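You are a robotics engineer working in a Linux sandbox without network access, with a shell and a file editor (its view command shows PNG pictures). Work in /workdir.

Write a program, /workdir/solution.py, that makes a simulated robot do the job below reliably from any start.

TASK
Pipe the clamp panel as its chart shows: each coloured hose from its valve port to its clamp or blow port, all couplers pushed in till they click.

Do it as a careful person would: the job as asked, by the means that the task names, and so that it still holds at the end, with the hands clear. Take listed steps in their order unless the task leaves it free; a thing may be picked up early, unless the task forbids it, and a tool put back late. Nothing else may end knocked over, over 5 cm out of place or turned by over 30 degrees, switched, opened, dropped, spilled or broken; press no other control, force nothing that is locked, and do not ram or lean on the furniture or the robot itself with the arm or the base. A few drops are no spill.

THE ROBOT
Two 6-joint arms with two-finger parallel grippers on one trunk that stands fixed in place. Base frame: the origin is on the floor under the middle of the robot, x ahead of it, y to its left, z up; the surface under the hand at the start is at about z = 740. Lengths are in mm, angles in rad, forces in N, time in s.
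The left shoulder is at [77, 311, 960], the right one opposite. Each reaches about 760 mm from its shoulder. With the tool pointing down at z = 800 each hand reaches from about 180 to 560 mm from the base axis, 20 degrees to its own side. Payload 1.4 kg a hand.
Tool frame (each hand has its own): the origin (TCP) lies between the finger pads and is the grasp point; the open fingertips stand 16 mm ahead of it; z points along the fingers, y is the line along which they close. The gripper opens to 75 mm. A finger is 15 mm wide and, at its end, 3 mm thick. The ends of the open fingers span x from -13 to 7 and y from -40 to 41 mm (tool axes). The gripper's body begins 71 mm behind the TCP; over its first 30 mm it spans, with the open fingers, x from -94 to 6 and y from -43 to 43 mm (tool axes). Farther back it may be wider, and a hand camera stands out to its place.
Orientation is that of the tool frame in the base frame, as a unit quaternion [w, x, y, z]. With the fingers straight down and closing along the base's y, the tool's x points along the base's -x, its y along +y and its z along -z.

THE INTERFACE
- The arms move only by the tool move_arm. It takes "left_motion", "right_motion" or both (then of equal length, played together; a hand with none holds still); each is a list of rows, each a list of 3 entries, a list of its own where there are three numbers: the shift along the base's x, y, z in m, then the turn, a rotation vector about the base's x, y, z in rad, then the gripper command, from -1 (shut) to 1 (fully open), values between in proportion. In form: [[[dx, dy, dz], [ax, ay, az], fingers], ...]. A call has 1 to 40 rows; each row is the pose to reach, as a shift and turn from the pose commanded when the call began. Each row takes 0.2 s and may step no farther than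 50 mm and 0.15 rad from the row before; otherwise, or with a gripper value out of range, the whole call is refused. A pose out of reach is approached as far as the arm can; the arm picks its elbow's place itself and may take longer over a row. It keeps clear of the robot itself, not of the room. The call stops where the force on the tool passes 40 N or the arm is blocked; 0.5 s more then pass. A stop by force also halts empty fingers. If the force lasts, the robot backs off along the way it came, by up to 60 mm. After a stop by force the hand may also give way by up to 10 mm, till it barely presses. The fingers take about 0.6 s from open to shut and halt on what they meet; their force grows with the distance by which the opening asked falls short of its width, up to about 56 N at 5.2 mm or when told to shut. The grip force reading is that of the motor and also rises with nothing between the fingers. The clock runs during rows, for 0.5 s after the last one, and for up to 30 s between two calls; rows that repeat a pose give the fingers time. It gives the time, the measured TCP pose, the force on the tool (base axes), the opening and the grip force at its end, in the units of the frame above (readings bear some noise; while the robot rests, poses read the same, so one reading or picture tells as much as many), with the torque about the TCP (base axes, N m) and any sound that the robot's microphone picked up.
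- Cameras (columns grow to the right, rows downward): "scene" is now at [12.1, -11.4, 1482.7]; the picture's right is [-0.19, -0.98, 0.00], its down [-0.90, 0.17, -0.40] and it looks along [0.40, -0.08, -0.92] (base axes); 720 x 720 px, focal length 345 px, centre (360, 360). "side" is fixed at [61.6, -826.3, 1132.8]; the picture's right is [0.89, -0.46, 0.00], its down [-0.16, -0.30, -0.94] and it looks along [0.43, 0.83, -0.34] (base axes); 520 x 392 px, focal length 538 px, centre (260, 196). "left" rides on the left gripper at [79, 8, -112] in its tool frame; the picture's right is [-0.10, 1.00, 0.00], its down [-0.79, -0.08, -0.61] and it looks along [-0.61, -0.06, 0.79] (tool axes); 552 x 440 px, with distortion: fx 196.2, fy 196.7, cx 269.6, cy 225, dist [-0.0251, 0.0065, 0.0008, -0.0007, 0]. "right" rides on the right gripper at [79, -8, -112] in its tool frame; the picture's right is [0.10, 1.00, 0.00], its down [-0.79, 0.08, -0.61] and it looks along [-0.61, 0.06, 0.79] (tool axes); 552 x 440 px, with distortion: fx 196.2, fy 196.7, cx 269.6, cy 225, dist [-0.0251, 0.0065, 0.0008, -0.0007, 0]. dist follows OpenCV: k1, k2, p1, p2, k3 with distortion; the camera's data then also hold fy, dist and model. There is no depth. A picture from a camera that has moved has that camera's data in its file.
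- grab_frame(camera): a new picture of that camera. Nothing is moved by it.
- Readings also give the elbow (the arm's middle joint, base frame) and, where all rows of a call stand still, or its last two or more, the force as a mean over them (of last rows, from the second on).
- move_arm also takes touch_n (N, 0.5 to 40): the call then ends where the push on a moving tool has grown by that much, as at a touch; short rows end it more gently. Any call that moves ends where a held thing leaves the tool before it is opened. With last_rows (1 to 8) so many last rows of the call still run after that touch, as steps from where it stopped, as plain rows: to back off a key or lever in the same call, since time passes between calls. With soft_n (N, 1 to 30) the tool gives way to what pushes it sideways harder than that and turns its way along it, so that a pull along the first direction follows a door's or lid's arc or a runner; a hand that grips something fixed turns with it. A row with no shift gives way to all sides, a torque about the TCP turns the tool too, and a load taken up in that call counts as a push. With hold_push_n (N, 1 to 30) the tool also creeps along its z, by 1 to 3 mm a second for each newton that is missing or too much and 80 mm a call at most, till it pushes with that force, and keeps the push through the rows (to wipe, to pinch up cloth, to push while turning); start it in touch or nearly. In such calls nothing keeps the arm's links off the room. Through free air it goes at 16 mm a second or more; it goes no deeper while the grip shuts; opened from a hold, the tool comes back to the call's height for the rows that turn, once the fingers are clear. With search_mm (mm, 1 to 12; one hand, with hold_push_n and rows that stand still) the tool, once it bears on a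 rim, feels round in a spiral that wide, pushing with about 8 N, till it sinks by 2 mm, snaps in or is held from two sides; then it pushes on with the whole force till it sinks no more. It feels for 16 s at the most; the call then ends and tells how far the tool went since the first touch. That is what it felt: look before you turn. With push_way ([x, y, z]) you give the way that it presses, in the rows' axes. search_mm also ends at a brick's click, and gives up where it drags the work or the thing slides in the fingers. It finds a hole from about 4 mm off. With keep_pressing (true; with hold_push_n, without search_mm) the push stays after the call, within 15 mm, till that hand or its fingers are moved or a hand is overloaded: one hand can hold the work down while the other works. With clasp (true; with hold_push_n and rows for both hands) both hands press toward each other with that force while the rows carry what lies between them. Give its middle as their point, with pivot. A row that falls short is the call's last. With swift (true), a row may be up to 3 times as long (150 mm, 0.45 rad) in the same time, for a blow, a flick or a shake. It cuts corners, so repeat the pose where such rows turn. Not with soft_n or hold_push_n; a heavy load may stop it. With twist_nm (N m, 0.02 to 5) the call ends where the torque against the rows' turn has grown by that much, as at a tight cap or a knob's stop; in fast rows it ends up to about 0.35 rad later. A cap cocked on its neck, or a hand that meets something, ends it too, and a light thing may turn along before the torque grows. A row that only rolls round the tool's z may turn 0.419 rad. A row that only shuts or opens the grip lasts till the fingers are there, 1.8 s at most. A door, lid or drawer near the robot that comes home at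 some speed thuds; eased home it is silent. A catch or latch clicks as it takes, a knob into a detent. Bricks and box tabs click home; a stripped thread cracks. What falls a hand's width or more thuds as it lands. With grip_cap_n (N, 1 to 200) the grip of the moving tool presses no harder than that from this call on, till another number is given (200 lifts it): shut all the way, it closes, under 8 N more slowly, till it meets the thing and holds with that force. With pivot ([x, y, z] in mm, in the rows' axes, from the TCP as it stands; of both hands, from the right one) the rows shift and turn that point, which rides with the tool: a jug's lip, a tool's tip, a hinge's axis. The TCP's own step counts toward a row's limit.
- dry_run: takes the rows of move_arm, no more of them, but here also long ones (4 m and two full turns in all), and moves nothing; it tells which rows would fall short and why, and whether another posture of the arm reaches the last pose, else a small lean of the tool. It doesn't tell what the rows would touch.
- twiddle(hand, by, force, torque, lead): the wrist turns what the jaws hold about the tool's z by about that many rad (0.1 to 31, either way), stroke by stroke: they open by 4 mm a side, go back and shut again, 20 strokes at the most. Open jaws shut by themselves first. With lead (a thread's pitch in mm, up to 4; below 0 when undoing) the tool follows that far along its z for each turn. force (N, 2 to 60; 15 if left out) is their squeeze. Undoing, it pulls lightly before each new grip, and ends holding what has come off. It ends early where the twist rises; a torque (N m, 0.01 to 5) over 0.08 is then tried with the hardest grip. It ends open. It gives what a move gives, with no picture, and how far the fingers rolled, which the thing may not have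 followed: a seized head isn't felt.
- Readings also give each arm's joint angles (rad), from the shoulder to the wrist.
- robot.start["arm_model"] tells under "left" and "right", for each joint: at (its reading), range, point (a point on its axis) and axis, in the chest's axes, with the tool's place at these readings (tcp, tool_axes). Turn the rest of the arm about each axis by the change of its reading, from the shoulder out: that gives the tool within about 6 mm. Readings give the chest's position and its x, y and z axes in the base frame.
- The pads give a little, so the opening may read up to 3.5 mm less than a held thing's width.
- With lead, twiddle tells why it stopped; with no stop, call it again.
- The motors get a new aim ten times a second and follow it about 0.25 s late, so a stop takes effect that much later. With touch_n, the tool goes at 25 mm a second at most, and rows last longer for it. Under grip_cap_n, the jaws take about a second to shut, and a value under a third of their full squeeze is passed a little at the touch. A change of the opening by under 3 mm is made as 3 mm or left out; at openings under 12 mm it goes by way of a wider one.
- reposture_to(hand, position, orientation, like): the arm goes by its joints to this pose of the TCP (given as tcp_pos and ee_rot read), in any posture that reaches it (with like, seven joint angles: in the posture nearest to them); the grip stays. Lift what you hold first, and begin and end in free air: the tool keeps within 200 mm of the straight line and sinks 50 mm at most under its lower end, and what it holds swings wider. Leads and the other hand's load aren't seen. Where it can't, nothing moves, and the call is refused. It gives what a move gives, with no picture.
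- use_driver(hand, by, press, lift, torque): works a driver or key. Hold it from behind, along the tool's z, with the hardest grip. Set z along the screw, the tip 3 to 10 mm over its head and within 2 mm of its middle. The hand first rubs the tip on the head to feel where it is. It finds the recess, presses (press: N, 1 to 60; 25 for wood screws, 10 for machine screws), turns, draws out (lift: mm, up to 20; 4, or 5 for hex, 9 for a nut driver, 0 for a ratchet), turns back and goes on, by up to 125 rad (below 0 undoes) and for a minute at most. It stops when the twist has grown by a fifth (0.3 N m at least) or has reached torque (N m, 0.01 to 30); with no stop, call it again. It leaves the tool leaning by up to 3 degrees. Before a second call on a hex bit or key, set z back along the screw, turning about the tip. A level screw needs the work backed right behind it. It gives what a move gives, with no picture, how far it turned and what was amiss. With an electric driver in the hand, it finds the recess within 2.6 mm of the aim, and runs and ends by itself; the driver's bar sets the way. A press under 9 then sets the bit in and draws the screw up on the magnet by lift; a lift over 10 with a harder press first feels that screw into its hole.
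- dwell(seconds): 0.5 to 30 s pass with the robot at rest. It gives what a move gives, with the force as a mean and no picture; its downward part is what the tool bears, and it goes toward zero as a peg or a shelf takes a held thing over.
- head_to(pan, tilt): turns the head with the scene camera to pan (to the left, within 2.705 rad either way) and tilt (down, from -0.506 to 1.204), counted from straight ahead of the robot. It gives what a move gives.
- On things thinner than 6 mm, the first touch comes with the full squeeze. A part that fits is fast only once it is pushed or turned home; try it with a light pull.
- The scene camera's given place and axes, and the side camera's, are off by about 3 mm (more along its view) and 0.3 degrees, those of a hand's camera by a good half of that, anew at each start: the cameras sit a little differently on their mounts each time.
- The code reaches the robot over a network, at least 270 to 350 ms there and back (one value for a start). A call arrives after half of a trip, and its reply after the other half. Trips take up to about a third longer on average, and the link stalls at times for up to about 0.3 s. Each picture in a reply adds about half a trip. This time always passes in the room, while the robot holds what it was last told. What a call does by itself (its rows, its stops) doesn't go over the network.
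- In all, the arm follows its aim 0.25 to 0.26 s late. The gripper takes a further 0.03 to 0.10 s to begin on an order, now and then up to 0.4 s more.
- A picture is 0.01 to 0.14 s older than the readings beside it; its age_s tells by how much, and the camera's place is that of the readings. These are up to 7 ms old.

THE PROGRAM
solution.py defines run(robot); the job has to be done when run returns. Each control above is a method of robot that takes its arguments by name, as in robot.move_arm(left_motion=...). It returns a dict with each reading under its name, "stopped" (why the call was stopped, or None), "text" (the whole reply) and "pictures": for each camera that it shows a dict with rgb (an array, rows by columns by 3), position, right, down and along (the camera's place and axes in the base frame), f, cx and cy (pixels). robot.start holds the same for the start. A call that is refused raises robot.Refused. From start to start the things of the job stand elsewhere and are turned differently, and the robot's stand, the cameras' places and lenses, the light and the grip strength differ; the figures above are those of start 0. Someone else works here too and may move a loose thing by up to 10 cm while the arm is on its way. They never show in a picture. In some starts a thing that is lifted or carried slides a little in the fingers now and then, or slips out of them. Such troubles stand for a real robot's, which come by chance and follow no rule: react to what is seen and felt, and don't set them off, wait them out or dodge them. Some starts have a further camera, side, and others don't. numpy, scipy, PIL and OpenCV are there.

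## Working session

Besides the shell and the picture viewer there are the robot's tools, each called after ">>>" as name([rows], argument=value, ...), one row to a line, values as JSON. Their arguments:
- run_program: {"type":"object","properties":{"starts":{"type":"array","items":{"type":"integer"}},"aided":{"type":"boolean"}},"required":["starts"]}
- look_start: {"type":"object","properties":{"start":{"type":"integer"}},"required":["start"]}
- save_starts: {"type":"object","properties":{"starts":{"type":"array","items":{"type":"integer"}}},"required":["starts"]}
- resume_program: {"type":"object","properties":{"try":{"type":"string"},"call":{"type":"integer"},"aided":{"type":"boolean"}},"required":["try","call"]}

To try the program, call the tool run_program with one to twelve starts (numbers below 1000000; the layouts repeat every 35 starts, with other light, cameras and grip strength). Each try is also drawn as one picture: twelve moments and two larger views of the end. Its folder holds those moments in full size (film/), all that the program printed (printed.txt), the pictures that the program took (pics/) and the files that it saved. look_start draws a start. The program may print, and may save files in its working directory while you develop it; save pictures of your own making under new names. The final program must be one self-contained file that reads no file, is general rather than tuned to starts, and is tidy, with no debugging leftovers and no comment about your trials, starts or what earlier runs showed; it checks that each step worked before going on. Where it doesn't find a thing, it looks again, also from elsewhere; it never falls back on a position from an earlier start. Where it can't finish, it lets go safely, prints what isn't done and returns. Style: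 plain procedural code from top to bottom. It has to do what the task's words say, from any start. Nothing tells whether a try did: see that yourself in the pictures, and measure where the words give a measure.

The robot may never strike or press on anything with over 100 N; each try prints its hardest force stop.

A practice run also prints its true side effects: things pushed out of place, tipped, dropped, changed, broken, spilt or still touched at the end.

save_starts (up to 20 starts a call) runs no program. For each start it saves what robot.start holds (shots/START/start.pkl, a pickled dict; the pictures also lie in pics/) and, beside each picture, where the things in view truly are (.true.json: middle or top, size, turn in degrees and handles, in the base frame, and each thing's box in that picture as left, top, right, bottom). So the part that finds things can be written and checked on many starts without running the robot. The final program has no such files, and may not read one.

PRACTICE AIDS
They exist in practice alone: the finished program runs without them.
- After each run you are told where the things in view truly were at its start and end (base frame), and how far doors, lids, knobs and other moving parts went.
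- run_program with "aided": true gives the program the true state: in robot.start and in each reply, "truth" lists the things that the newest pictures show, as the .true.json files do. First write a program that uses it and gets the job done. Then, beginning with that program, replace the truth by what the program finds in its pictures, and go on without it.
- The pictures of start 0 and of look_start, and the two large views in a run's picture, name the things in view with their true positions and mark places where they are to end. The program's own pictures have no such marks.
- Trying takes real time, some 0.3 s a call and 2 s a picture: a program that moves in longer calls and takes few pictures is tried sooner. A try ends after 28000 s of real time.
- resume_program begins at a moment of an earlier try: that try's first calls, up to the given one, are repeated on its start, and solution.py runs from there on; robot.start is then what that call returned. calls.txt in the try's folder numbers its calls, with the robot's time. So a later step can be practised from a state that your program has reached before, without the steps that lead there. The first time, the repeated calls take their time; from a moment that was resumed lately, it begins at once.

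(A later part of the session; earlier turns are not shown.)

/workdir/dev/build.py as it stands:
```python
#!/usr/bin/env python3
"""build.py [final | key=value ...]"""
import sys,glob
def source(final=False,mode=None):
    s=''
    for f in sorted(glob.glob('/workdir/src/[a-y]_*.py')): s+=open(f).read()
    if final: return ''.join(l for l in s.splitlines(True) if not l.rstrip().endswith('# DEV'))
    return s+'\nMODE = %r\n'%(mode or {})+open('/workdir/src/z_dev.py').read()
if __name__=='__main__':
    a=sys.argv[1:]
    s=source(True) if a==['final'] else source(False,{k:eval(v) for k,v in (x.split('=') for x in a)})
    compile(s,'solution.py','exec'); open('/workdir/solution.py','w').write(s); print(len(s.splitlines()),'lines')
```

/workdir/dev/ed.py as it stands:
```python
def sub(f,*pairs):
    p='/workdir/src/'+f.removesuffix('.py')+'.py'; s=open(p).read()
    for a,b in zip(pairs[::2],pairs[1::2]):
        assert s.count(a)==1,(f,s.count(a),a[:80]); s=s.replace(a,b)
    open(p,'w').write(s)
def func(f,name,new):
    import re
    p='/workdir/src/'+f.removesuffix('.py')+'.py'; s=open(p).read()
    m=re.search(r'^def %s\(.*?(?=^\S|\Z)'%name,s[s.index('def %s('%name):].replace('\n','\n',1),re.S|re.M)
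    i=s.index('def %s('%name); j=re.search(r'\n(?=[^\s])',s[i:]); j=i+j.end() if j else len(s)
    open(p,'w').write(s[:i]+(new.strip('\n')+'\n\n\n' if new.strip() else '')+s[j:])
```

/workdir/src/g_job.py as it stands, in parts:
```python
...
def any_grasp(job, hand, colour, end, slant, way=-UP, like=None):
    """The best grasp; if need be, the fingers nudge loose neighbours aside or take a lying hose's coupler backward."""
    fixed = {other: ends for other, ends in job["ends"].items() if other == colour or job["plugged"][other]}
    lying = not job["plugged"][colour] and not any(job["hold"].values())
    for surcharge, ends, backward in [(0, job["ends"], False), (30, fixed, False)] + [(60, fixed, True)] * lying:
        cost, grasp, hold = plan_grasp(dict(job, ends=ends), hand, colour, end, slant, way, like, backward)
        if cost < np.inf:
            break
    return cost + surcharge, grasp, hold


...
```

```bash
cd /workdir/dev && cat > e14.py <<'E'
from ed import *
sub('g_job','''{other: ends for other, ends in job["ends"].items() if other == colour or job["plugged"][other]}''','''{other: ends if other == colour else ends[:job["plugged"][other]] for other, ends in job["ends"].items()}''')
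E
PYTHONPATH=. python3 e14.py; cd ..; grep -h "seated" runs/0[5-7]*/log.txt | sed 's/.*seated //; s/[][]//g' | awk '{n=split($2" "$3" "$4,a," "); m=a[1]+a[2]+a[3]; mx=a[1]; mn=a[1]; for(i=2;i<=3;i++){if(a[i]+0>mx+0)mx=a[i]; if(a[i]+0<mn+0)mn=a[i]}; print m-mx-mn,$0}' | sort -n | head -8; cat src/c_cam.py
```

```text
1 green  9. -5.  1. 0. 0. 0.
4 black  1. 23.  4.  0.1 -0.7  0.8
4 black  3. 32.  4.  0.2 -0.2  0.2
4 green  4. -6. 16.  0.1 -0.  -0.1
5 green  5. 15.  5.  0.2  0.9 -1. 
6 green  9. -4.  6. 0. 0. 0.
7 green 10.  7. -1. 0. 0. 0.
7 green 12.  7. -4. 0.1 0.3 0. 

# ---------------------------------------------------------------- pictures

def make_view(picture):
    """An undistorted picture with its camera matrix and the camera's pose as it was read."""
    matrix = np.array([[picture["f"], 0, picture["cx"]], [0, picture.get("fy", picture["f"]), picture["cy"]], [0, 0, 1.0]])
    rgb = np.asarray(picture["rgb"], np.float32)
    if picture.get("dist") is not None:
        maps = cv2.initUndistortRectifyMap(matrix, np.asarray(picture["dist"], float), None, matrix,
                                           rgb.shape[1::-1], cv2.CV_32FC1)
        rgb = np.clip(cv2.remap(rgb, maps[0], maps[1], cv2.INTER_CUBIC, borderMode=cv2.BORDER_REPLICATE), 0, 255)
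    axes = Rotation.from_matrix(np.array([picture["right"], picture["down"], picture["along"]], float).T).as_matrix()
    return {"rgb": rgb, "matrix": matrix, "pose": (np.array(picture["position"], float), axes),
            "hidden": np.zeros(rgb.shape[:2], bool)}


def project(view, points, pose=None):
    """Pixels (column, row) of points in the base frame."""
    local = to_local(pose or view["pose"], points)
    return local[..., :2] / np.maximum(local[..., 2:], 5.0) * view["matrix"].diagonal()[:2] + view["matrix"][:2, 2]


def rays(view, pixels):
    flat = (np.asarray(pixels, float) - view["matrix"][:2, 2]) / view["matrix"].diagonal()[:2]
    return unit(np.concatenate([flat, np.ones_like(flat[..., :1])], -1) @ view["pose"][1].T)


def sample(image, pixels):
    """Bilinear samples at a two-dimensional array of pixels."""
    return cv2.remap(image, pixels.astype(np.float32), None, cv2.INTER_LINEAR, borderMode=cv2.BORDER_REPLICATE)


def warmth(rgb):
    return (rgb[..., 0] - rgb[..., 2]) / (rgb[..., 0] + rgb[..., 2] + 40)


def fill_hull(canvas, pixels, value):
    corners = np.round(np.clip(pixels, -2e4, 2e4) * 16).astype(np.int32)
    cv2.fillConvexPoly(canvas, cv2.convexHull(corners), value, cv2.LINE_8, 4)


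# ---------------------------------------------------------------- the panel as a landmark

def draw_lettering():
    """The plate's lettering at 4 px/mm, as the robot reads it."""
    sheet = np.zeros((1000, 1200), np.uint8)
    for text, left, right, top, bottom, stroke in LETTERING:
        strokes = np.zeros((300, 1200), np.uint8)
        cv2.putText(strokes, text, (20, 250), cv2.FONT_HERSHEY_SIMPLEX, 8, 255, 1)
        if text == "1":
            cv2.line(strokes, (62, 250), (150, 250), 255)
        rows, cols = np.nonzero(strokes)
        ys = np.interp(cols, (cols.min(), cols.max()), (left - stroke / 2, right + stroke / 2))
        xs = np.interp(rows, (rows.min(), rows.max()), (top - stroke / 2, bottom + stroke / 2))
        for x, y in zip(xs, ys):
            cv2.circle(sheet, (round((150 - y) * 64), round((125 - x) * 64)), round(stroke * 30), 255, -1, cv2.LINE_8, 4)
    return sheet


SHEET = draw_lettering()


def draw_panel(view, panel):
    """What the camera should see of the panel: one picture of its lettering, one of its brass and lamps."""
    zoom = 4
    height, width = view["rgb"].shape[:2]
    matrix = np.array([[zoom, 0, (zoom - 1) / 2], [0, zoom, (zoom - 1) / 2], [0, 0, 1]]) @ view["matrix"]
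    big = {"matrix": matrix, "pose": compose(inverse(panel), view["pose"])}
    eye, axes = big["pose"]
    warp = matrix @ axes.T @ np.c_[(0, -0.25, 0), (-0.25, 0, 0), np.array([125, 150, PLATE_Z]) - eye]
    letters = cv2.warpPerspective(SHEET, warp, (width * zoom, height * zoom))
    brass = np.zeros_like(letters)
    solids = [(box_corners(box), 0) for box in BLOCKS] + [(box_corners(BLOW_BLOCK), 255)]
    solids.sort(key=lambda solid: -np.linalg.norm(solid[0].mean(0) - eye))
    solids += [(np.r_[ring(lamp - UP, 2.8, 8), ring(lamp + UP, 2.0, 8)], 255) for lamp in LAMPS]
    for port in sorted(np.r_[VALVE_PORTS, CLAMP_PORTS], key=lambda port: -np.linalg.norm(port - eye)):
        nut = [ring(port - depth * UP, radius, 6) for depth, radius in ((7.4, 10.2), (1.8, 10.2), (0.4, 8.8))]
        solids += [(np.concatenate(nut), 255), (ring(port, 5.0, 16), 0)]
    for corners, value in solids:
        if to_local(big["pose"], corners)[:, 2].max() > 5:
            fill_hull(letters, project(big, corners), 0)
            fill_hull(brass, project(big, corners), value)
    return [cv2.GaussianBlur(cv2.resize(layer, (width, height), interpolation=cv2.INTER_AREA).astype(np.float32), (0, 0), 0.7)
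            for layer in (letters, brass)]


def match_marks(view, panel, reach):
    """For each mark in sight: its place, its expected pixel, its match at all shifts within reach, its firmness."""
    marks = [(0, ((bottom - 3, right - 3, PLATE_Z), (top + 3, left + 3, PLATE_Z))) for _, left, right, top, bottom, _ in LETTERING]
    marks += [(1, (port - (11, 10, 8), port + (11, 10, 0))) for port in np.r_[VALVE_PORTS, CLAMP_PORTS]]
    marks += [(1, (lamp - (5, 5, 1), lamp + (5, 5, 1))) for lamp in LAMPS]
    drawn = draw_panel(view, panel)
    layers = [np.pad(layer, reach, mode="edge") for layer in (view["rgb"].min(2), warmth(view["rgb"]))]
    matches = []
    for layer, box in marks:
        corners = to_base(panel, box_corners(box))
        pixels = project(view, corners)
        (left, top), (right, bottom) = np.floor(pixels.min(0) - 0.5).astype(int), np.ceil(pixels.max(0) + 1.5).astype(int)
        if min(left, top) < 0 or right > drawn[0].shape[1] or bottom > drawn[0].shape[0]:
            continue
        patch = drawn[layer][top:bottom, left:right]
        if to_local(view["pose"], corners)[:, 2].min() < 20 or patch.std() < 12 or view["hidden"][top:bottom, left:right].mean() > 0.1:
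            continue
        fit = cv2.matchTemplate(layers[layer][top:bottom + 2 * reach, left:right + 2 * reach], patch, cv2.TM_CCOEFF_NORMED)
        slopes = np.stack(np.gradient(patch)[::-1], -1).reshape(-1, 2)
        values, vectors = np.linalg.eigh(slopes.T @ slopes)
        noise = 0.25 + 0.006 * max(patch.shape)
        firmness = np.sqrt(np.maximum(values, 0) / values[1])[:, None] * vectors.T / noise
        matches.append((corners.mean(0), project(view, corners.mean(0)), fit, firmness))
    return matches


def pixel_jacobian(view, points):
    steps = np.diag([0.1] * 3 + [1e-3] * 3)
    return np.stack([(project(view, points, nudged(view["pose"], step)) - project(view, points)) / step.sum() for step in steps], -1)


def peak_near(fit, guess, radius):
    """The sub-pixel shift and the height of the peak of a match near a guessed shift, or None."""
    reach = len(fit) // 2
    col, row = np.clip(np.round(guess).astype(int) + reach, radius, 2 * reach - radius)
    window = fit[row - radius:row + radius + 1, col - radius:col + radius + 1]
    i, j = np.unravel_index(window.argmax(), window.shape)
    if min(i, j) == 0 or max(i, j) == 2 * radius or window[i, j] < 0.65:
        return None
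    w = window[i - 1:i + 2, j - 1:j + 2].astype(float)
    mixed = (w[0, 0] + w[2, 2] - w[0, 2] - w[2, 0]) / 4
    curve = np.array([[w[1, 0] + w[1, 2] - 2 * w[1, 1], mixed], [mixed, w[0, 1] + w[2, 1] - 2 * w[1, 1]]])
    offset = -np.linalg.solve(curve - 1e-4 * np.eye(2), [(w[1, 2] - w[1, 0]) / 2, (w[2, 1] - w[0, 1]) / 2])
    return np.array([col + j, row + i]) - radius - reach + np.clip(offset, -1, 1), w[1, 1]


def register(view, panel, spread):
    """Correct a view's camera pose by the panel's marks, given the covariance of that pose.

    Returns the information matrix of what the marks told, or None if too few of them agree.
    """
    prior = view["pose"]
    trial = dict(view)
    for reach in (32, 5, 4):
        matches = match_marks(trial, panel, reach)
        if len(matches) < 4:
            return None
        shifts = np.zeros((len(matches), 2))
        if reach > 5:
            guesses = RANDOM.multivariate_normal(np.zeros(6), spread, 12000) * RANDOM.uniform(0.5, 2.0, (12000, 1))
            shifts = np.einsum("mij,gj->gmi", pixel_jacobian(trial, np.array([m[0] for m in matches])), guesses)
            cells = np.clip(np.round(shifts).astype(int) + reach, 0, 2 * reach)
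            votes = sum(cv2.GaussianBlur(cv2.dilate(np.maximum(m[2], 0) ** 3, np.ones((3, 3))), (0, 0), 1.0)
                        [cells[:, k, 1], cells[:, k, 0]] for k, m in enumerate(matches))
            shifts = shifts[votes.argmax()]
        peaks = [(m, peak_near(m[2], shift, 4 if reach > 4 else 3)) for m, shift in zip(matches, shifts)]
        peaks = [(m[0], m[1] + peak[0], m[3] * min(1.0, 0.1 / max(1 - peak[1], 0.01))) for m, peak in peaks if peak]
        if len(peaks) < 4:
            return None
        points, pixels, weights = (np.array(column) for column in zip(*peaks))
        whiten = np.linalg.cholesky(np.linalg.inv(spread)).T

        def misfit(step):
            errors = project(view, points, nudged(prior, step)) - pixels
            return np.r_[np.einsum("mij,mj->mi", weights, errors).ravel(), whiten @ step]

        step = least_squares(misfit, step_between(prior, trial["pose"]), loss="soft_l1", x_scale="jac").x
        result = least_squares(misfit, step, loss="cauchy", f_scale=1.5, x_scale="jac")
        trial["pose"] = nudged(prior, result.x)
    good = np.linalg.norm(project(trial, points) - pixels, axis=1) < 1.3
    view["dbg"] = (points, pixels, good, len(matches))  # DEV
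    if good.sum() < max(4, 0.35 * len(matches)):
        return None
    view["pose"] = trial["pose"]
    rows = np.einsum("mij,mjk->mik", weights[good], pixel_jacobian(view, points[good])).reshape(-1, 6)
    return rows.T @ rows


def find_panel(view):
    """The panel's pose from a picture taken from above, or None."""
    xs, ys = np.arange(700, 60, -2.0), np.arange(450, -450, -2.0)
    grid = np.stack(np.broadcast_arrays(xs[:, None], ys[None, :], TABLE_Z + PLATE_Z), -1)
    top = sample(view["rgb"].min(2), project(view, grid))
    top = np.clip(top - cv2.morphologyEx(top, cv2.MORPH_OPEN, np.ones((9, 9))), 0, 80)
    best = (-1.0, None)
    for yaw in np.arange(-30, 30.1, 1.5):
        spin = cv2.getRotationMatrix2D((74.5, 62), yaw, 1.0)
        pattern = cv2.warpAffine(cv2.resize(SHEET, (150, 125), interpolation=cv2.INTER_AREA), spin, (150, 125))
        fit = cv2.matchTemplate(top, cv2.GaussianBlur(pattern.astype(np.float32), (0, 0), 1.0), cv2.TM_CCOEFF_NORMED)
        _, score, _, (col, row) = cv2.minMaxLoc(fit)
        if score > best[0]:
            best = (score, (np.array([xs[row] - 124, ys[col] - 149, TABLE_Z]), turn(np.radians(yaw) * UP)))
    panel = best[1]
    lever = np.r_[np.cross(UP, view["pose"][0] - panel[0]), UP]
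    spread = np.diag([4.0, 4.0, 0.01, 1e-5, 1e-5, 1e-5]) ** 2 + np.outer(lever, lever) * 0.02 ** 2
    trial = dict(view)
    if register(trial, panel, spread) is None:
        return None
    view["dbg"] = trial["dbg"]  # DEV
    place, axes = compose(view["pose"], compose(inverse(trial["pose"]), panel))
    return np.r_[place[:2], TABLE_Z], turn(np.arctan2(axes[1, 0], axes[0, 0]) * UP)
```

```bash
cd /workdir; grep -h "seated" runs/0[67]*/log.txt | sed 's/.*seated //; s/[][]//g' | awk 'NF==4{n=split($2" "$3" "$4,a," "); m=a[1]+a[2]+a[3]; mx=a[1]; mn=a[1]; for(i=2;i<=3;i++){if(a[i]+0>mx+0)mx=a[i]; if(a[i]+0<mn+0)mn=a[i]}; print m-mx-mn,$0}' | sort -n | head -8; python3 dev/build.py final; python3 -m pyflakes solution.py 2>&1 | head; awk 'length>140' solution.py | wc -l; awk 'length>120' solution.py | wc -l; grep -n "DEV\|log(\|peek\|dbg" solution.py
```

```text
42.2 green 42.2 91.6 32.8
55.2 black 55.2  0.  88.9
60.6 red 98.4 60.6 43.5
62.6 blue  62.6   0.3 100. 
64.5 green 64.5 92.  25.7
64.9 green 64.9 98.  44.3
65.5 red 98.5 65.5 49. 
67.4 green 67.4 98.1  7.2
1741 lines
python3.13: No module named pyflakes
4
68
```

>>> run_program(starts=[106,148,188,229,267,306])

```text
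start 106: the program ran to its end; ended at 1305 s after 559 calls; force stops 0; side effects: none; picture: runs/071_start106/film.png
truly, at the start (base frame, mm): red air hose middle [357.0, -251.0, 745.0]; red coupler middle [497.0, -255.0, 748.0], turned -93.0 degrees; red coupler middle [217.0, -240.0, 748.0], turned -93.0 degrees; blue air hose middle [449.0, 219.0, 745.0]; blue coupler middle [587.0, 241.0, 748.0], turned -78.0 degrees; blue coupler middle [312.0, 190.0, 748.0], turned -79.0 degrees; yellow air hose middle [338.0, -215.0, 745.0]; yellow coupler middle [478.0, -215.0, 748.0], turned -92.0 degrees; yellow coupler middle [198.0, -206.0, 748.0], turned -92.0 degrees; green air hose middle [377.0, 291.0, 745.0]; green coupler middle [517.0, 279.0, 748.0], turned -93.0 degrees; green coupler middle [237.0, 295.0, 748.0], turned -94.0 degrees; black air hose middle [335.0, 240.0, 746.0]; black coupler middle [458.0, 305.0, 748.0], turned 113.0 degrees; black coupler middle [205.0, 188.0, 748.0], turned 113.0 degrees
truly, at the end (base frame, mm): red air hose middle [347.0, 93.0, 858.0]; red coupler middle [420.0, 80.0, 794.0], turned -77.0 degrees; red coupler middle [280.0, 102.0, 794.0], turned 75.0 degrees; blue air hose middle [346.0, 37.0, 861.0]; blue coupler middle [420.0, 35.0, 794.0], turned -137.0 degrees; blue coupler middle [280.0, 48.0, 795.0], turned 133.0 degrees; yellow air hose middle [352.0, -3.0, 863.0]; yellow coupler middle [280.0, -10.0, 794.0], turned 6.0 degrees; yellow coupler middle [420.0, -10.0, 795.0], turned 21.0 degrees; green air hose middle [348.0, -52.0, 859.0]; green coupler middle [420.0, -55.0, 794.0], turned -78.0 degrees; green coupler middle [280.0, -68.0, 794.0], turned 12.0 degrees; black air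 hose middle [350.0, -114.0, 859.0]; black coupler middle [420.0, -99.0, 795.0], turned -95.0 degrees; black coupler middle [280.0, -122.0, 794.0], turned 102.0 degrees; black knurled nut middle [290.0, -455.0, 748.0], turned -90.0 degrees
All five hoses are fitted and have clicked in.

start 148: the program ran to its end; ended at 1342 s after 574 calls; force stops 0; side effects: none; picture: runs/071_start148/film.png
truly, at the start (base frame, mm): red air hose middle [348.0, -211.0, 745.0]; red coupler middle [482.0, -169.0, 748.0], turned -74.0 degrees; red coupler middle [213.0, -246.0, 748.0], turned -74.0 degrees; blue air hose middle [434.0, 331.0, 745.0]; blue coupler middle [574.0, 319.0, 748.0], turned -94.0 degrees; blue coupler middle [294.0, 328.0, 748.0], turned -89.0 degrees; yellow air hose middle [345.0, -108.0, 745.0]; yellow coupler middle [485.0, -100.0, 748.0], turned -89.0 degrees; yellow coupler middle [205.0, -107.0, 748.0], turned -89.0 degrees; green air hose middle [393.0, 396.0, 745.0]; green coupler middle [533.0, 398.0, 748.0], turned -88.0 degrees; green coupler middle [253.0, 386.0, 748.0], turned -88.0 degrees; black air hose middle [334.0, 262.0, 748.0]; black coupler middle [464.0, 211.0, 756.0], turned -111.0 degrees; black coupler middle [201.0, 304.0, 748.0], turned -110.0 degrees; black knurled nut middle [290.0, -355.0, 748.0], turned -90.0 degrees
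truly, at the end (base frame, mm): red air hose middle [350.0, 194.0, 859.0]; red coupler middle [420.0, 180.0, 794.0], turned -61.0 degrees; red coupler middle [280.0, 202.0, 795.0], turned 90.0 degrees; blue air hose middle [344.0, 135.0, 859.0]; blue coupler middle [420.0, 135.0, 794.0], turned -122.0 degrees; blue coupler middle [280.0, 148.0, 794.0], turned 113.0 degrees; yellow air hose middle [348.0, 93.0, 862.0]; yellow coupler middle [280.0, 90.0, 794.0], turned -7.0 degrees; yellow coupler middle [420.0, 90.0, 794.0], turned 23.0 degrees; green air hose middle [355.0, 44.0, 857.0]; green coupler middle [420.0, 46.0, 794.0], turned -63.0 degrees; green coupler middle [280.0, 32.0, 795.0], turned -16.0 degrees; black air hose middle [348.0, -2.0, 858.0]; black coupler middle [420.0, 0.0, 794.0], turned -31.0 degrees; black coupler middle [280.0, -22.0, 794.0], turned -47.0 degrees; geared spindle middle [306.0, -435.0, 780.0], turned -90.0 degrees
All five hoses are fitted and have clicked in.

start 188: the program ran to its end; ended at 1276 s after 556 calls; force stops 0; side effects: none; picture: runs/071_start188/film.png
truly, at the start (base frame, mm): red air hose middle [446.0, -243.0, 745.0]; red coupler middle [586.0, -249.0, 748.0], turned -94.0 degrees; red coupler middle [307.0, -230.0, 748.0], turned -94.0 degrees; blue air hose middle [430.0, 219.0, 745.0]; blue coupler middle [569.0, 238.0, 748.0], turned -80.0 degrees; blue coupler middle [293.0, 191.0, 748.0], turned -80.0 degrees; yellow air hose middle [348.0, -220.0, 745.0]; yellow coupler middle [488.0, -235.0, 748.0], turned -98.0 degrees; yellow coupler middle [210.0, -197.0, 748.0], turned -98.0 degrees; green air hose middle [396.0, 321.0, 745.0]; green coupler middle [536.0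, 329.0, 748.0], turned -85.0 degrees; green coupler middle [257.0, 304.0, 748.0], turned -85.0 degrees; black air hose middle [355.0, 268.0, 745.0]; black coupler middle [495.0, 265.0, 748.0], turned -90.0 degrees; black coupler middle [215.0, 264.0, 748.0], turned -90.0 degrees
truly, at the end (base frame, mm): red air hose middle [344.0, 83.0, 859.0]; red coupler middle [420.0, 80.0, 795.0], turned -75.0 degrees; red coupler middle [280.0, 102.0, 794.0], turned 130.0 degrees; blue air hose middle [345.0, 36.0, 860.0]; blue coupler middle [420.0, 35.0, 794.0], turned -139.0 degrees; blue coupler middle [280.0, 48.0, 794.0], turned 123.0 degrees; yellow air hose middle [350.0, -4.0, 862.0]; yellow coupler middle [280.0, -10.0, 794.0], turned 6.0 degrees; yellow coupler middle [420.0, -10.0, 794.0], turned 21.0 degrees; green air hose middle [347.0, -51.0, 859.0]; green coupler middle [420.0, -55.0, 794.0], turned -94.0 degrees; green coupler middle [280.0, -68.0, 795.0], turned 25.0 degrees; black air hose middle [347.0, -101.0, 858.0]; black coupler middle [420.0, -100.0, 794.0], turned -89.0 degrees; black coupler middle [280.0, -122.0, 794.0], turned 23.0 degrees; black knurled nut middle [290.0, -455.0, 748.0], turned -90.0 degrees
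All five hoses are fitted and have clicked in.

start 229: the program ran to its end; ended at 1345 s after 567 calls; force stops 0; side effects: none; picture: runs/071_start229/film.png
truly, at the start (base frame, mm): red air hose middle [375.0, -274.0, 745.0]; red coupler middle [513.0, -254.0, 748.0], turned -83.0 degrees; red coupler middle [235.0, -286.0, 748.0], turned -83.0 degrees; blue air hose middle [391.0, 161.0, 745.0]; blue coupler middle [529.0, 135.0, 748.0], turned -99.0 degrees; blue coupler middle [252.0, 178.0, 748.0], turned -99.0 degrees; yellow air hose middle [366.0, -201.0, 745.0]; yellow coupler middle [506.0, -207.0, 748.0], turned -94.0 degrees; yellow coupler middle [226.0, -186.0, 748.0], turned -94.0 degrees; green air hose middle [401.0, 305.0, 745.0]; green coupler middle [541.0, 309.0, 748.0], turned -87.0 degrees; green coupler middle [262.0, 293.0, 748.0], turned -87.0 degrees; black air hose middle [367.0, 247.0, 745.0]; black coupler middle [507.0, 251.0, 748.0], turned -87.0 degrees; black coupler middle [227.0, 234.0, 748.0], turned -87.0 degrees; black knurled nut middle [290.0, -455.0, 748.0], turned -90.0 degrees
truly, at the end (base frame, mm): red air hose middle [345.0, 84.0, 859.0]; red coupler middle [420.0, 80.0, 794.0], turned -81.0 degrees; red coupler middle [280.0, 102.0, 794.0], turned 123.0 degrees; blue air hose middle [347.0, 38.0, 862.0]; blue coupler middle [420.0, 35.0, 794.0], turned -135.0 degrees; blue coupler middle [280.0, 48.0, 795.0], turned 132.0 degrees; yellow air hose middle [352.0, -3.0, 862.0]; yellow coupler middle [280.0, -10.0, 794.0], turned 7.0 degrees; yellow coupler middle [420.0, -10.0, 794.0], turned 18.0 degrees; green air hose middle [348.0, -51.0, 859.0]; green coupler middle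 [420.0, -54.0, 795.0], turned -79.0 degrees; green coupler middle [280.0, -68.0, 794.0], turned 5.0 degrees; black air hose middle [348.0, -112.0, 858.0]; black coupler middle [420.0, -99.0, 794.0], turned -84.0 degrees; black coupler middle [280.0, -122.0, 794.0], turned 82.0 degrees; black knurled nut middle [290.0, -455.0, 748.0], turned -90.0 degrees
All five hoses are fitted and have clicked in.

start 267: the program ran to its end; ended at 1328 s after 556 calls; force stops 0; side effects: none; picture: runs/071_start267/film.png
truly, at the start (base frame, mm): red air hose middle [471.0, -309.0, 746.0]; red coupler middle [598.0, -251.0, 748.0], turned 115.0 degrees; red coupler middle [349.0, -378.0, 748.0], turned 118.0 degrees; blue air hose middle [381.0, 169.0, 745.0]; blue coupler middle [519.0, 148.0, 748.0], turned -97.0 degrees; blue coupler middle [241.0, 181.0, 748.0], turned -97.0 degrees; yellow air hose middle [366.0, -234.0, 745.0]; yellow coupler middle [506.0, -231.0, 748.0], turned -92.0 degrees; yellow coupler middle [225.0, -239.0, 748.0], turned -84.0 degrees; green air hose middle [414.0, 308.0, 745.0]; green coupler middle [554.0, 313.0, 748.0], turned -86.0 degrees; green coupler middle [275.0, 294.0, 748.0], turned -86.0 degrees; black air hose middle [337.0, 232.0, 745.0]; black coupler middle [477.0, 233.0, 748.0], turned -88.0 degrees; black coupler middle [197.0, 223.0, 748.0], turned -88.0 degrees; geared spindle middle [252.0, -535.0, 780.0], turned -90.0 degrees
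truly, at the end (base frame, mm): red air hose middle [348.0, 85.0, 860.0]; red coupler middle [420.0, 80.0, 795.0], turned -177.0 degrees; red coupler middle [280.0, 102.0, 795.0], turned -91.0 degrees; blue air hose middle [347.0, 38.0, 862.0]; blue coupler middle [420.0, 35.0, 794.0], turned -129.0 degrees; blue coupler middle [280.0, 48.0, 794.0], turned 136.0 degrees; yellow air hose middle [351.0, -3.0, 862.0]; yellow coupler middle [280.0, -10.0, 794.0], turned 6.0 degrees; yellow coupler middle [420.0, -10.0, 794.0], turned 25.0 degrees; green air hose middle [346.0, -52.0, 858.0]; green coupler middle [420.0, -55.0, 794.0], turned -84.0 degrees; green coupler middle [280.0, -68.0, 795.0], turned 22.0 degrees; black air hose middle [346.0, -102.0, 858.0]; black coupler middle [420.0, -100.0, 794.0], turned -83.0 degrees; black coupler middle [280.0, -122.0, 794.0], turned 7.0 degrees; black knurled nut middle [290.0, -455.0, 748.0], turned -90.0 degrees
All five hoses are fitted and have clicked in.

start 306: the program ran to its end; ended at 1435 s after 640 calls; force stops 0; side effects: none; picture: runs/071_start306/film.png
truly, at the start (base frame, mm): red air hose middle [408.0, -283.0, 745.0]; red coupler middle [548.0, -287.0, 748.0], turned -93.0 degrees; red coupler middle [269.0, -271.0, 748.0], turned -93.0 degrees; blue air hose middle [340.0, 194.0, 745.0]; blue coupler middle [480.0, 202.0, 748.0], turned -85.0 degrees; blue coupler middle [201.0, 178.0, 748.0], turned -85.0 degrees; yellow air hose middle [379.0, -187.0, 745.0]; yellow coupler middle [519.0, -181.0, 748.0], turned -89.0 degrees; yellow coupler middle [239.0, -185.0, 748.0], turned -89.0 degrees; green air hose middle [426.0, 308.0, 745.0]; green coupler middle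 [566.0, 305.0, 748.0], turned -89.0 degrees; green coupler middle [286.0, 302.0, 748.0], turned -89.0 degrees; black air hose middle [460.0, 232.0, 745.0]; black coupler middle [599.0, 225.0, 748.0], turned -91.0 degrees; black coupler middle [320.0, 231.0, 748.0], turned -91.0 degrees; black knurled nut middle [290.0, -455.0, 748.0], turned -90.0 degrees
truly, at the end (base frame, mm): red air hose middle [346.0, 85.0, 860.0]; red coupler middle [420.0, 80.0, 794.0], turned -79.0 degrees; red coupler middle [280.0, 102.0, 794.0], turned 134.0 degrees; blue air hose middle [348.0, 39.0, 862.0]; blue coupler middle [420.0, 35.0, 794.0], turned -153.0 degrees; blue coupler middle [280.0, 48.0, 794.0], turned 143.0 degrees; yellow air hose middle [351.0, -4.0, 863.0]; yellow coupler middle [280.0, -10.0, 795.0], turned 5.0 degrees; yellow coupler middle [420.0, -10.0, 794.0], turned 26.0 degrees; green air hose middle [347.0, -52.0, 858.0]; green coupler middle [420.0, -55.0, 794.0], turned -81.0 degrees; green coupler middle [280.0, -68.0, 794.0], turned 8.0 degrees; black air hose middle [347.0, -101.0, 858.0]; black coupler middle [420.0, -100.0, 794.0], turned -82.0 degrees; black coupler middle [280.0, -122.0, 794.0], turned 16.0 degrees; black knurled nut middle [290.0, -455.0, 748.0], turned -90.0 degrees
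blue hose: the left hand has missed the blue coupler
blue hose: stopped in row 8 (left hand): the held thing left the tool; the commanded pose is now the measured one
yellow hose: the yellow hose has to be laid out anew
All five hoses are fitted and have clicked in.
```

View /workdir/runs/071_start306/film.png

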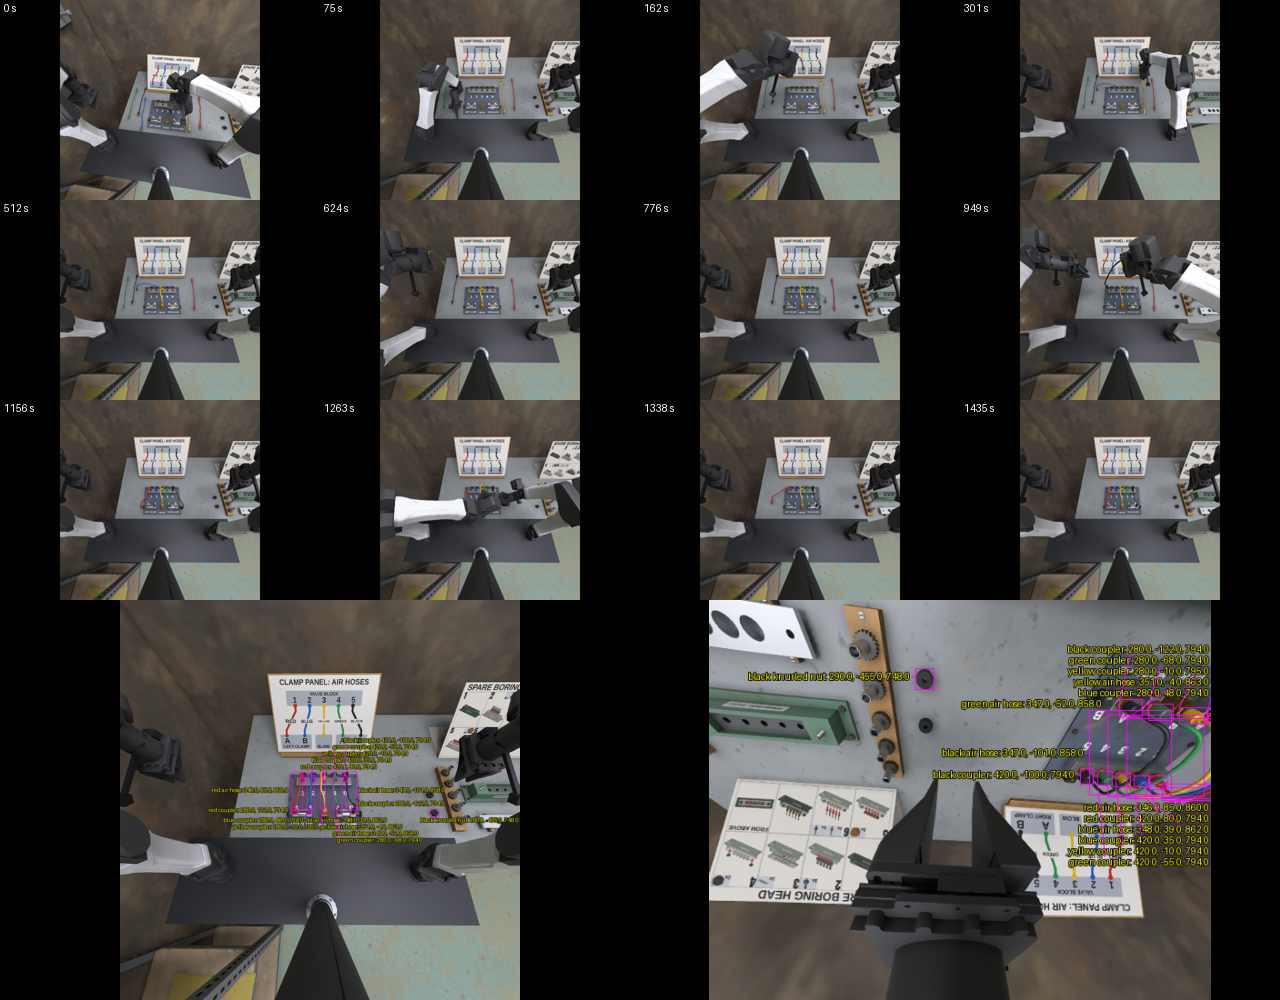

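```bash
cd /workdir; ls runs/071_start306/pics | grep png | head -70 | tr '\n' ' '; cat dev/pv.py; grep -n grab runs/071_start306/calls.txt | head -56 | awk '{print $1,$2}' | cut -d: -f2 | tr '\n' ';'
```

```text
000_left.png 000_right.png 000_scene.png 000_side.png 003_scene.png 005_left.png 008_left.png 010_left.png 013_left.png 015_left.png 019_right.png 022_right.png 024_right.png 027_right.png 029_right.png 032_scene.png 034_left.png 039_left.png 041_left.png 054_scene.png 056_left.png 061_left.png 064_left.png 077_scene.png 079_left.png 083_left.png 086_left.png 097_scene.png 098_left.png 099_right.png 101_right.png 104_right.png 122_scene.png 123_right.png 124_left.png 131_right.png 132_left.png 134_right.png 135_left.png 148_scene.png 150_right.png 154_right.png 156_right.png 173_scene.png 175_right.png 178_right.png 181_right.png 191_scene.png 192_right.png 193_left.png 200_right.png 201_left.png 206_right.png 207_left.png 221_scene.png 223_left.png 225_scene.png 227_left.png 230_left.png 232_left.png 242_left.png 243_right.png 246_left.png 247_right.png 251_left.png 252_right.png 265_scene.png 267_left.png 269_scene.png 271_left.png """pv.py RUN ids cols [zoom]: raw pictures by file number"""
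import sys,glob,cv2,numpy as np
from mv import rundir,tile,ids
a=sys.argv; ims=[]
for n in ids(a[2]):
    f=glob.glob(rundir(a[1])+'/pics/%03d_*.png'%n)[0]; im=(255*(cv2.imread(f)/255)**.75).astype(np.uint8)
    if im.shape[0]==720: im=cv2.resize(im[215:465,203:517],(552,440),interpolation=cv2.INTER_CUBIC)
    z=float(a[4]) if len(a)>4 else 1; im=cv2.resize(im,None,fx=z,fy=z,interpolation=cv2.INTER_AREA if z<1 else cv2.INTER_CUBIC)
    cv2.putText(im,f.split('/')[-1][:-4],(4,16),0,0.55,(0,255,255),1,cv2.LINE_AA); ims.append(im)
cv2.imwrite('/workdir/view/a.png',tile(ims,int(a[3])))
3 4.8;5 9.0;7 12.2;9 15.2;11 20.1;13 23.5;16 30.7;18 33.9;20 36.9;22 41.8;24 45.2;26 49.2;28 53.5;31 64.2;33 67.5;43 85.7;45 90.1;48 101.9;50 107.5;61 127.5;63 131.8;66 141.8;68 145.1;77 167.4;78 167.8;79 168.3;81 174.6;83 181.3;98 217.4;99 217.9;100 218.3;106 238.3;107 238.9;109 241.3;110 241.9;121 268.7;123 273.0;126 285.2;128 290.3;143 324.3;145 328.6;148 339.2;150 342.5;159 365.6;160 366.1;161 366.5;167 388.5;168 389.1;173 396.3;174 396.9;187 425.9;189 429.8;191 433.9;193 438.2;196 450.6;198 455.2;
```

```bash
cd /workdir/dev; python3 pv.py 71.306 32,39,41,54,64,77,148,150,173 3 0.8
```

```text
(no output)
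```

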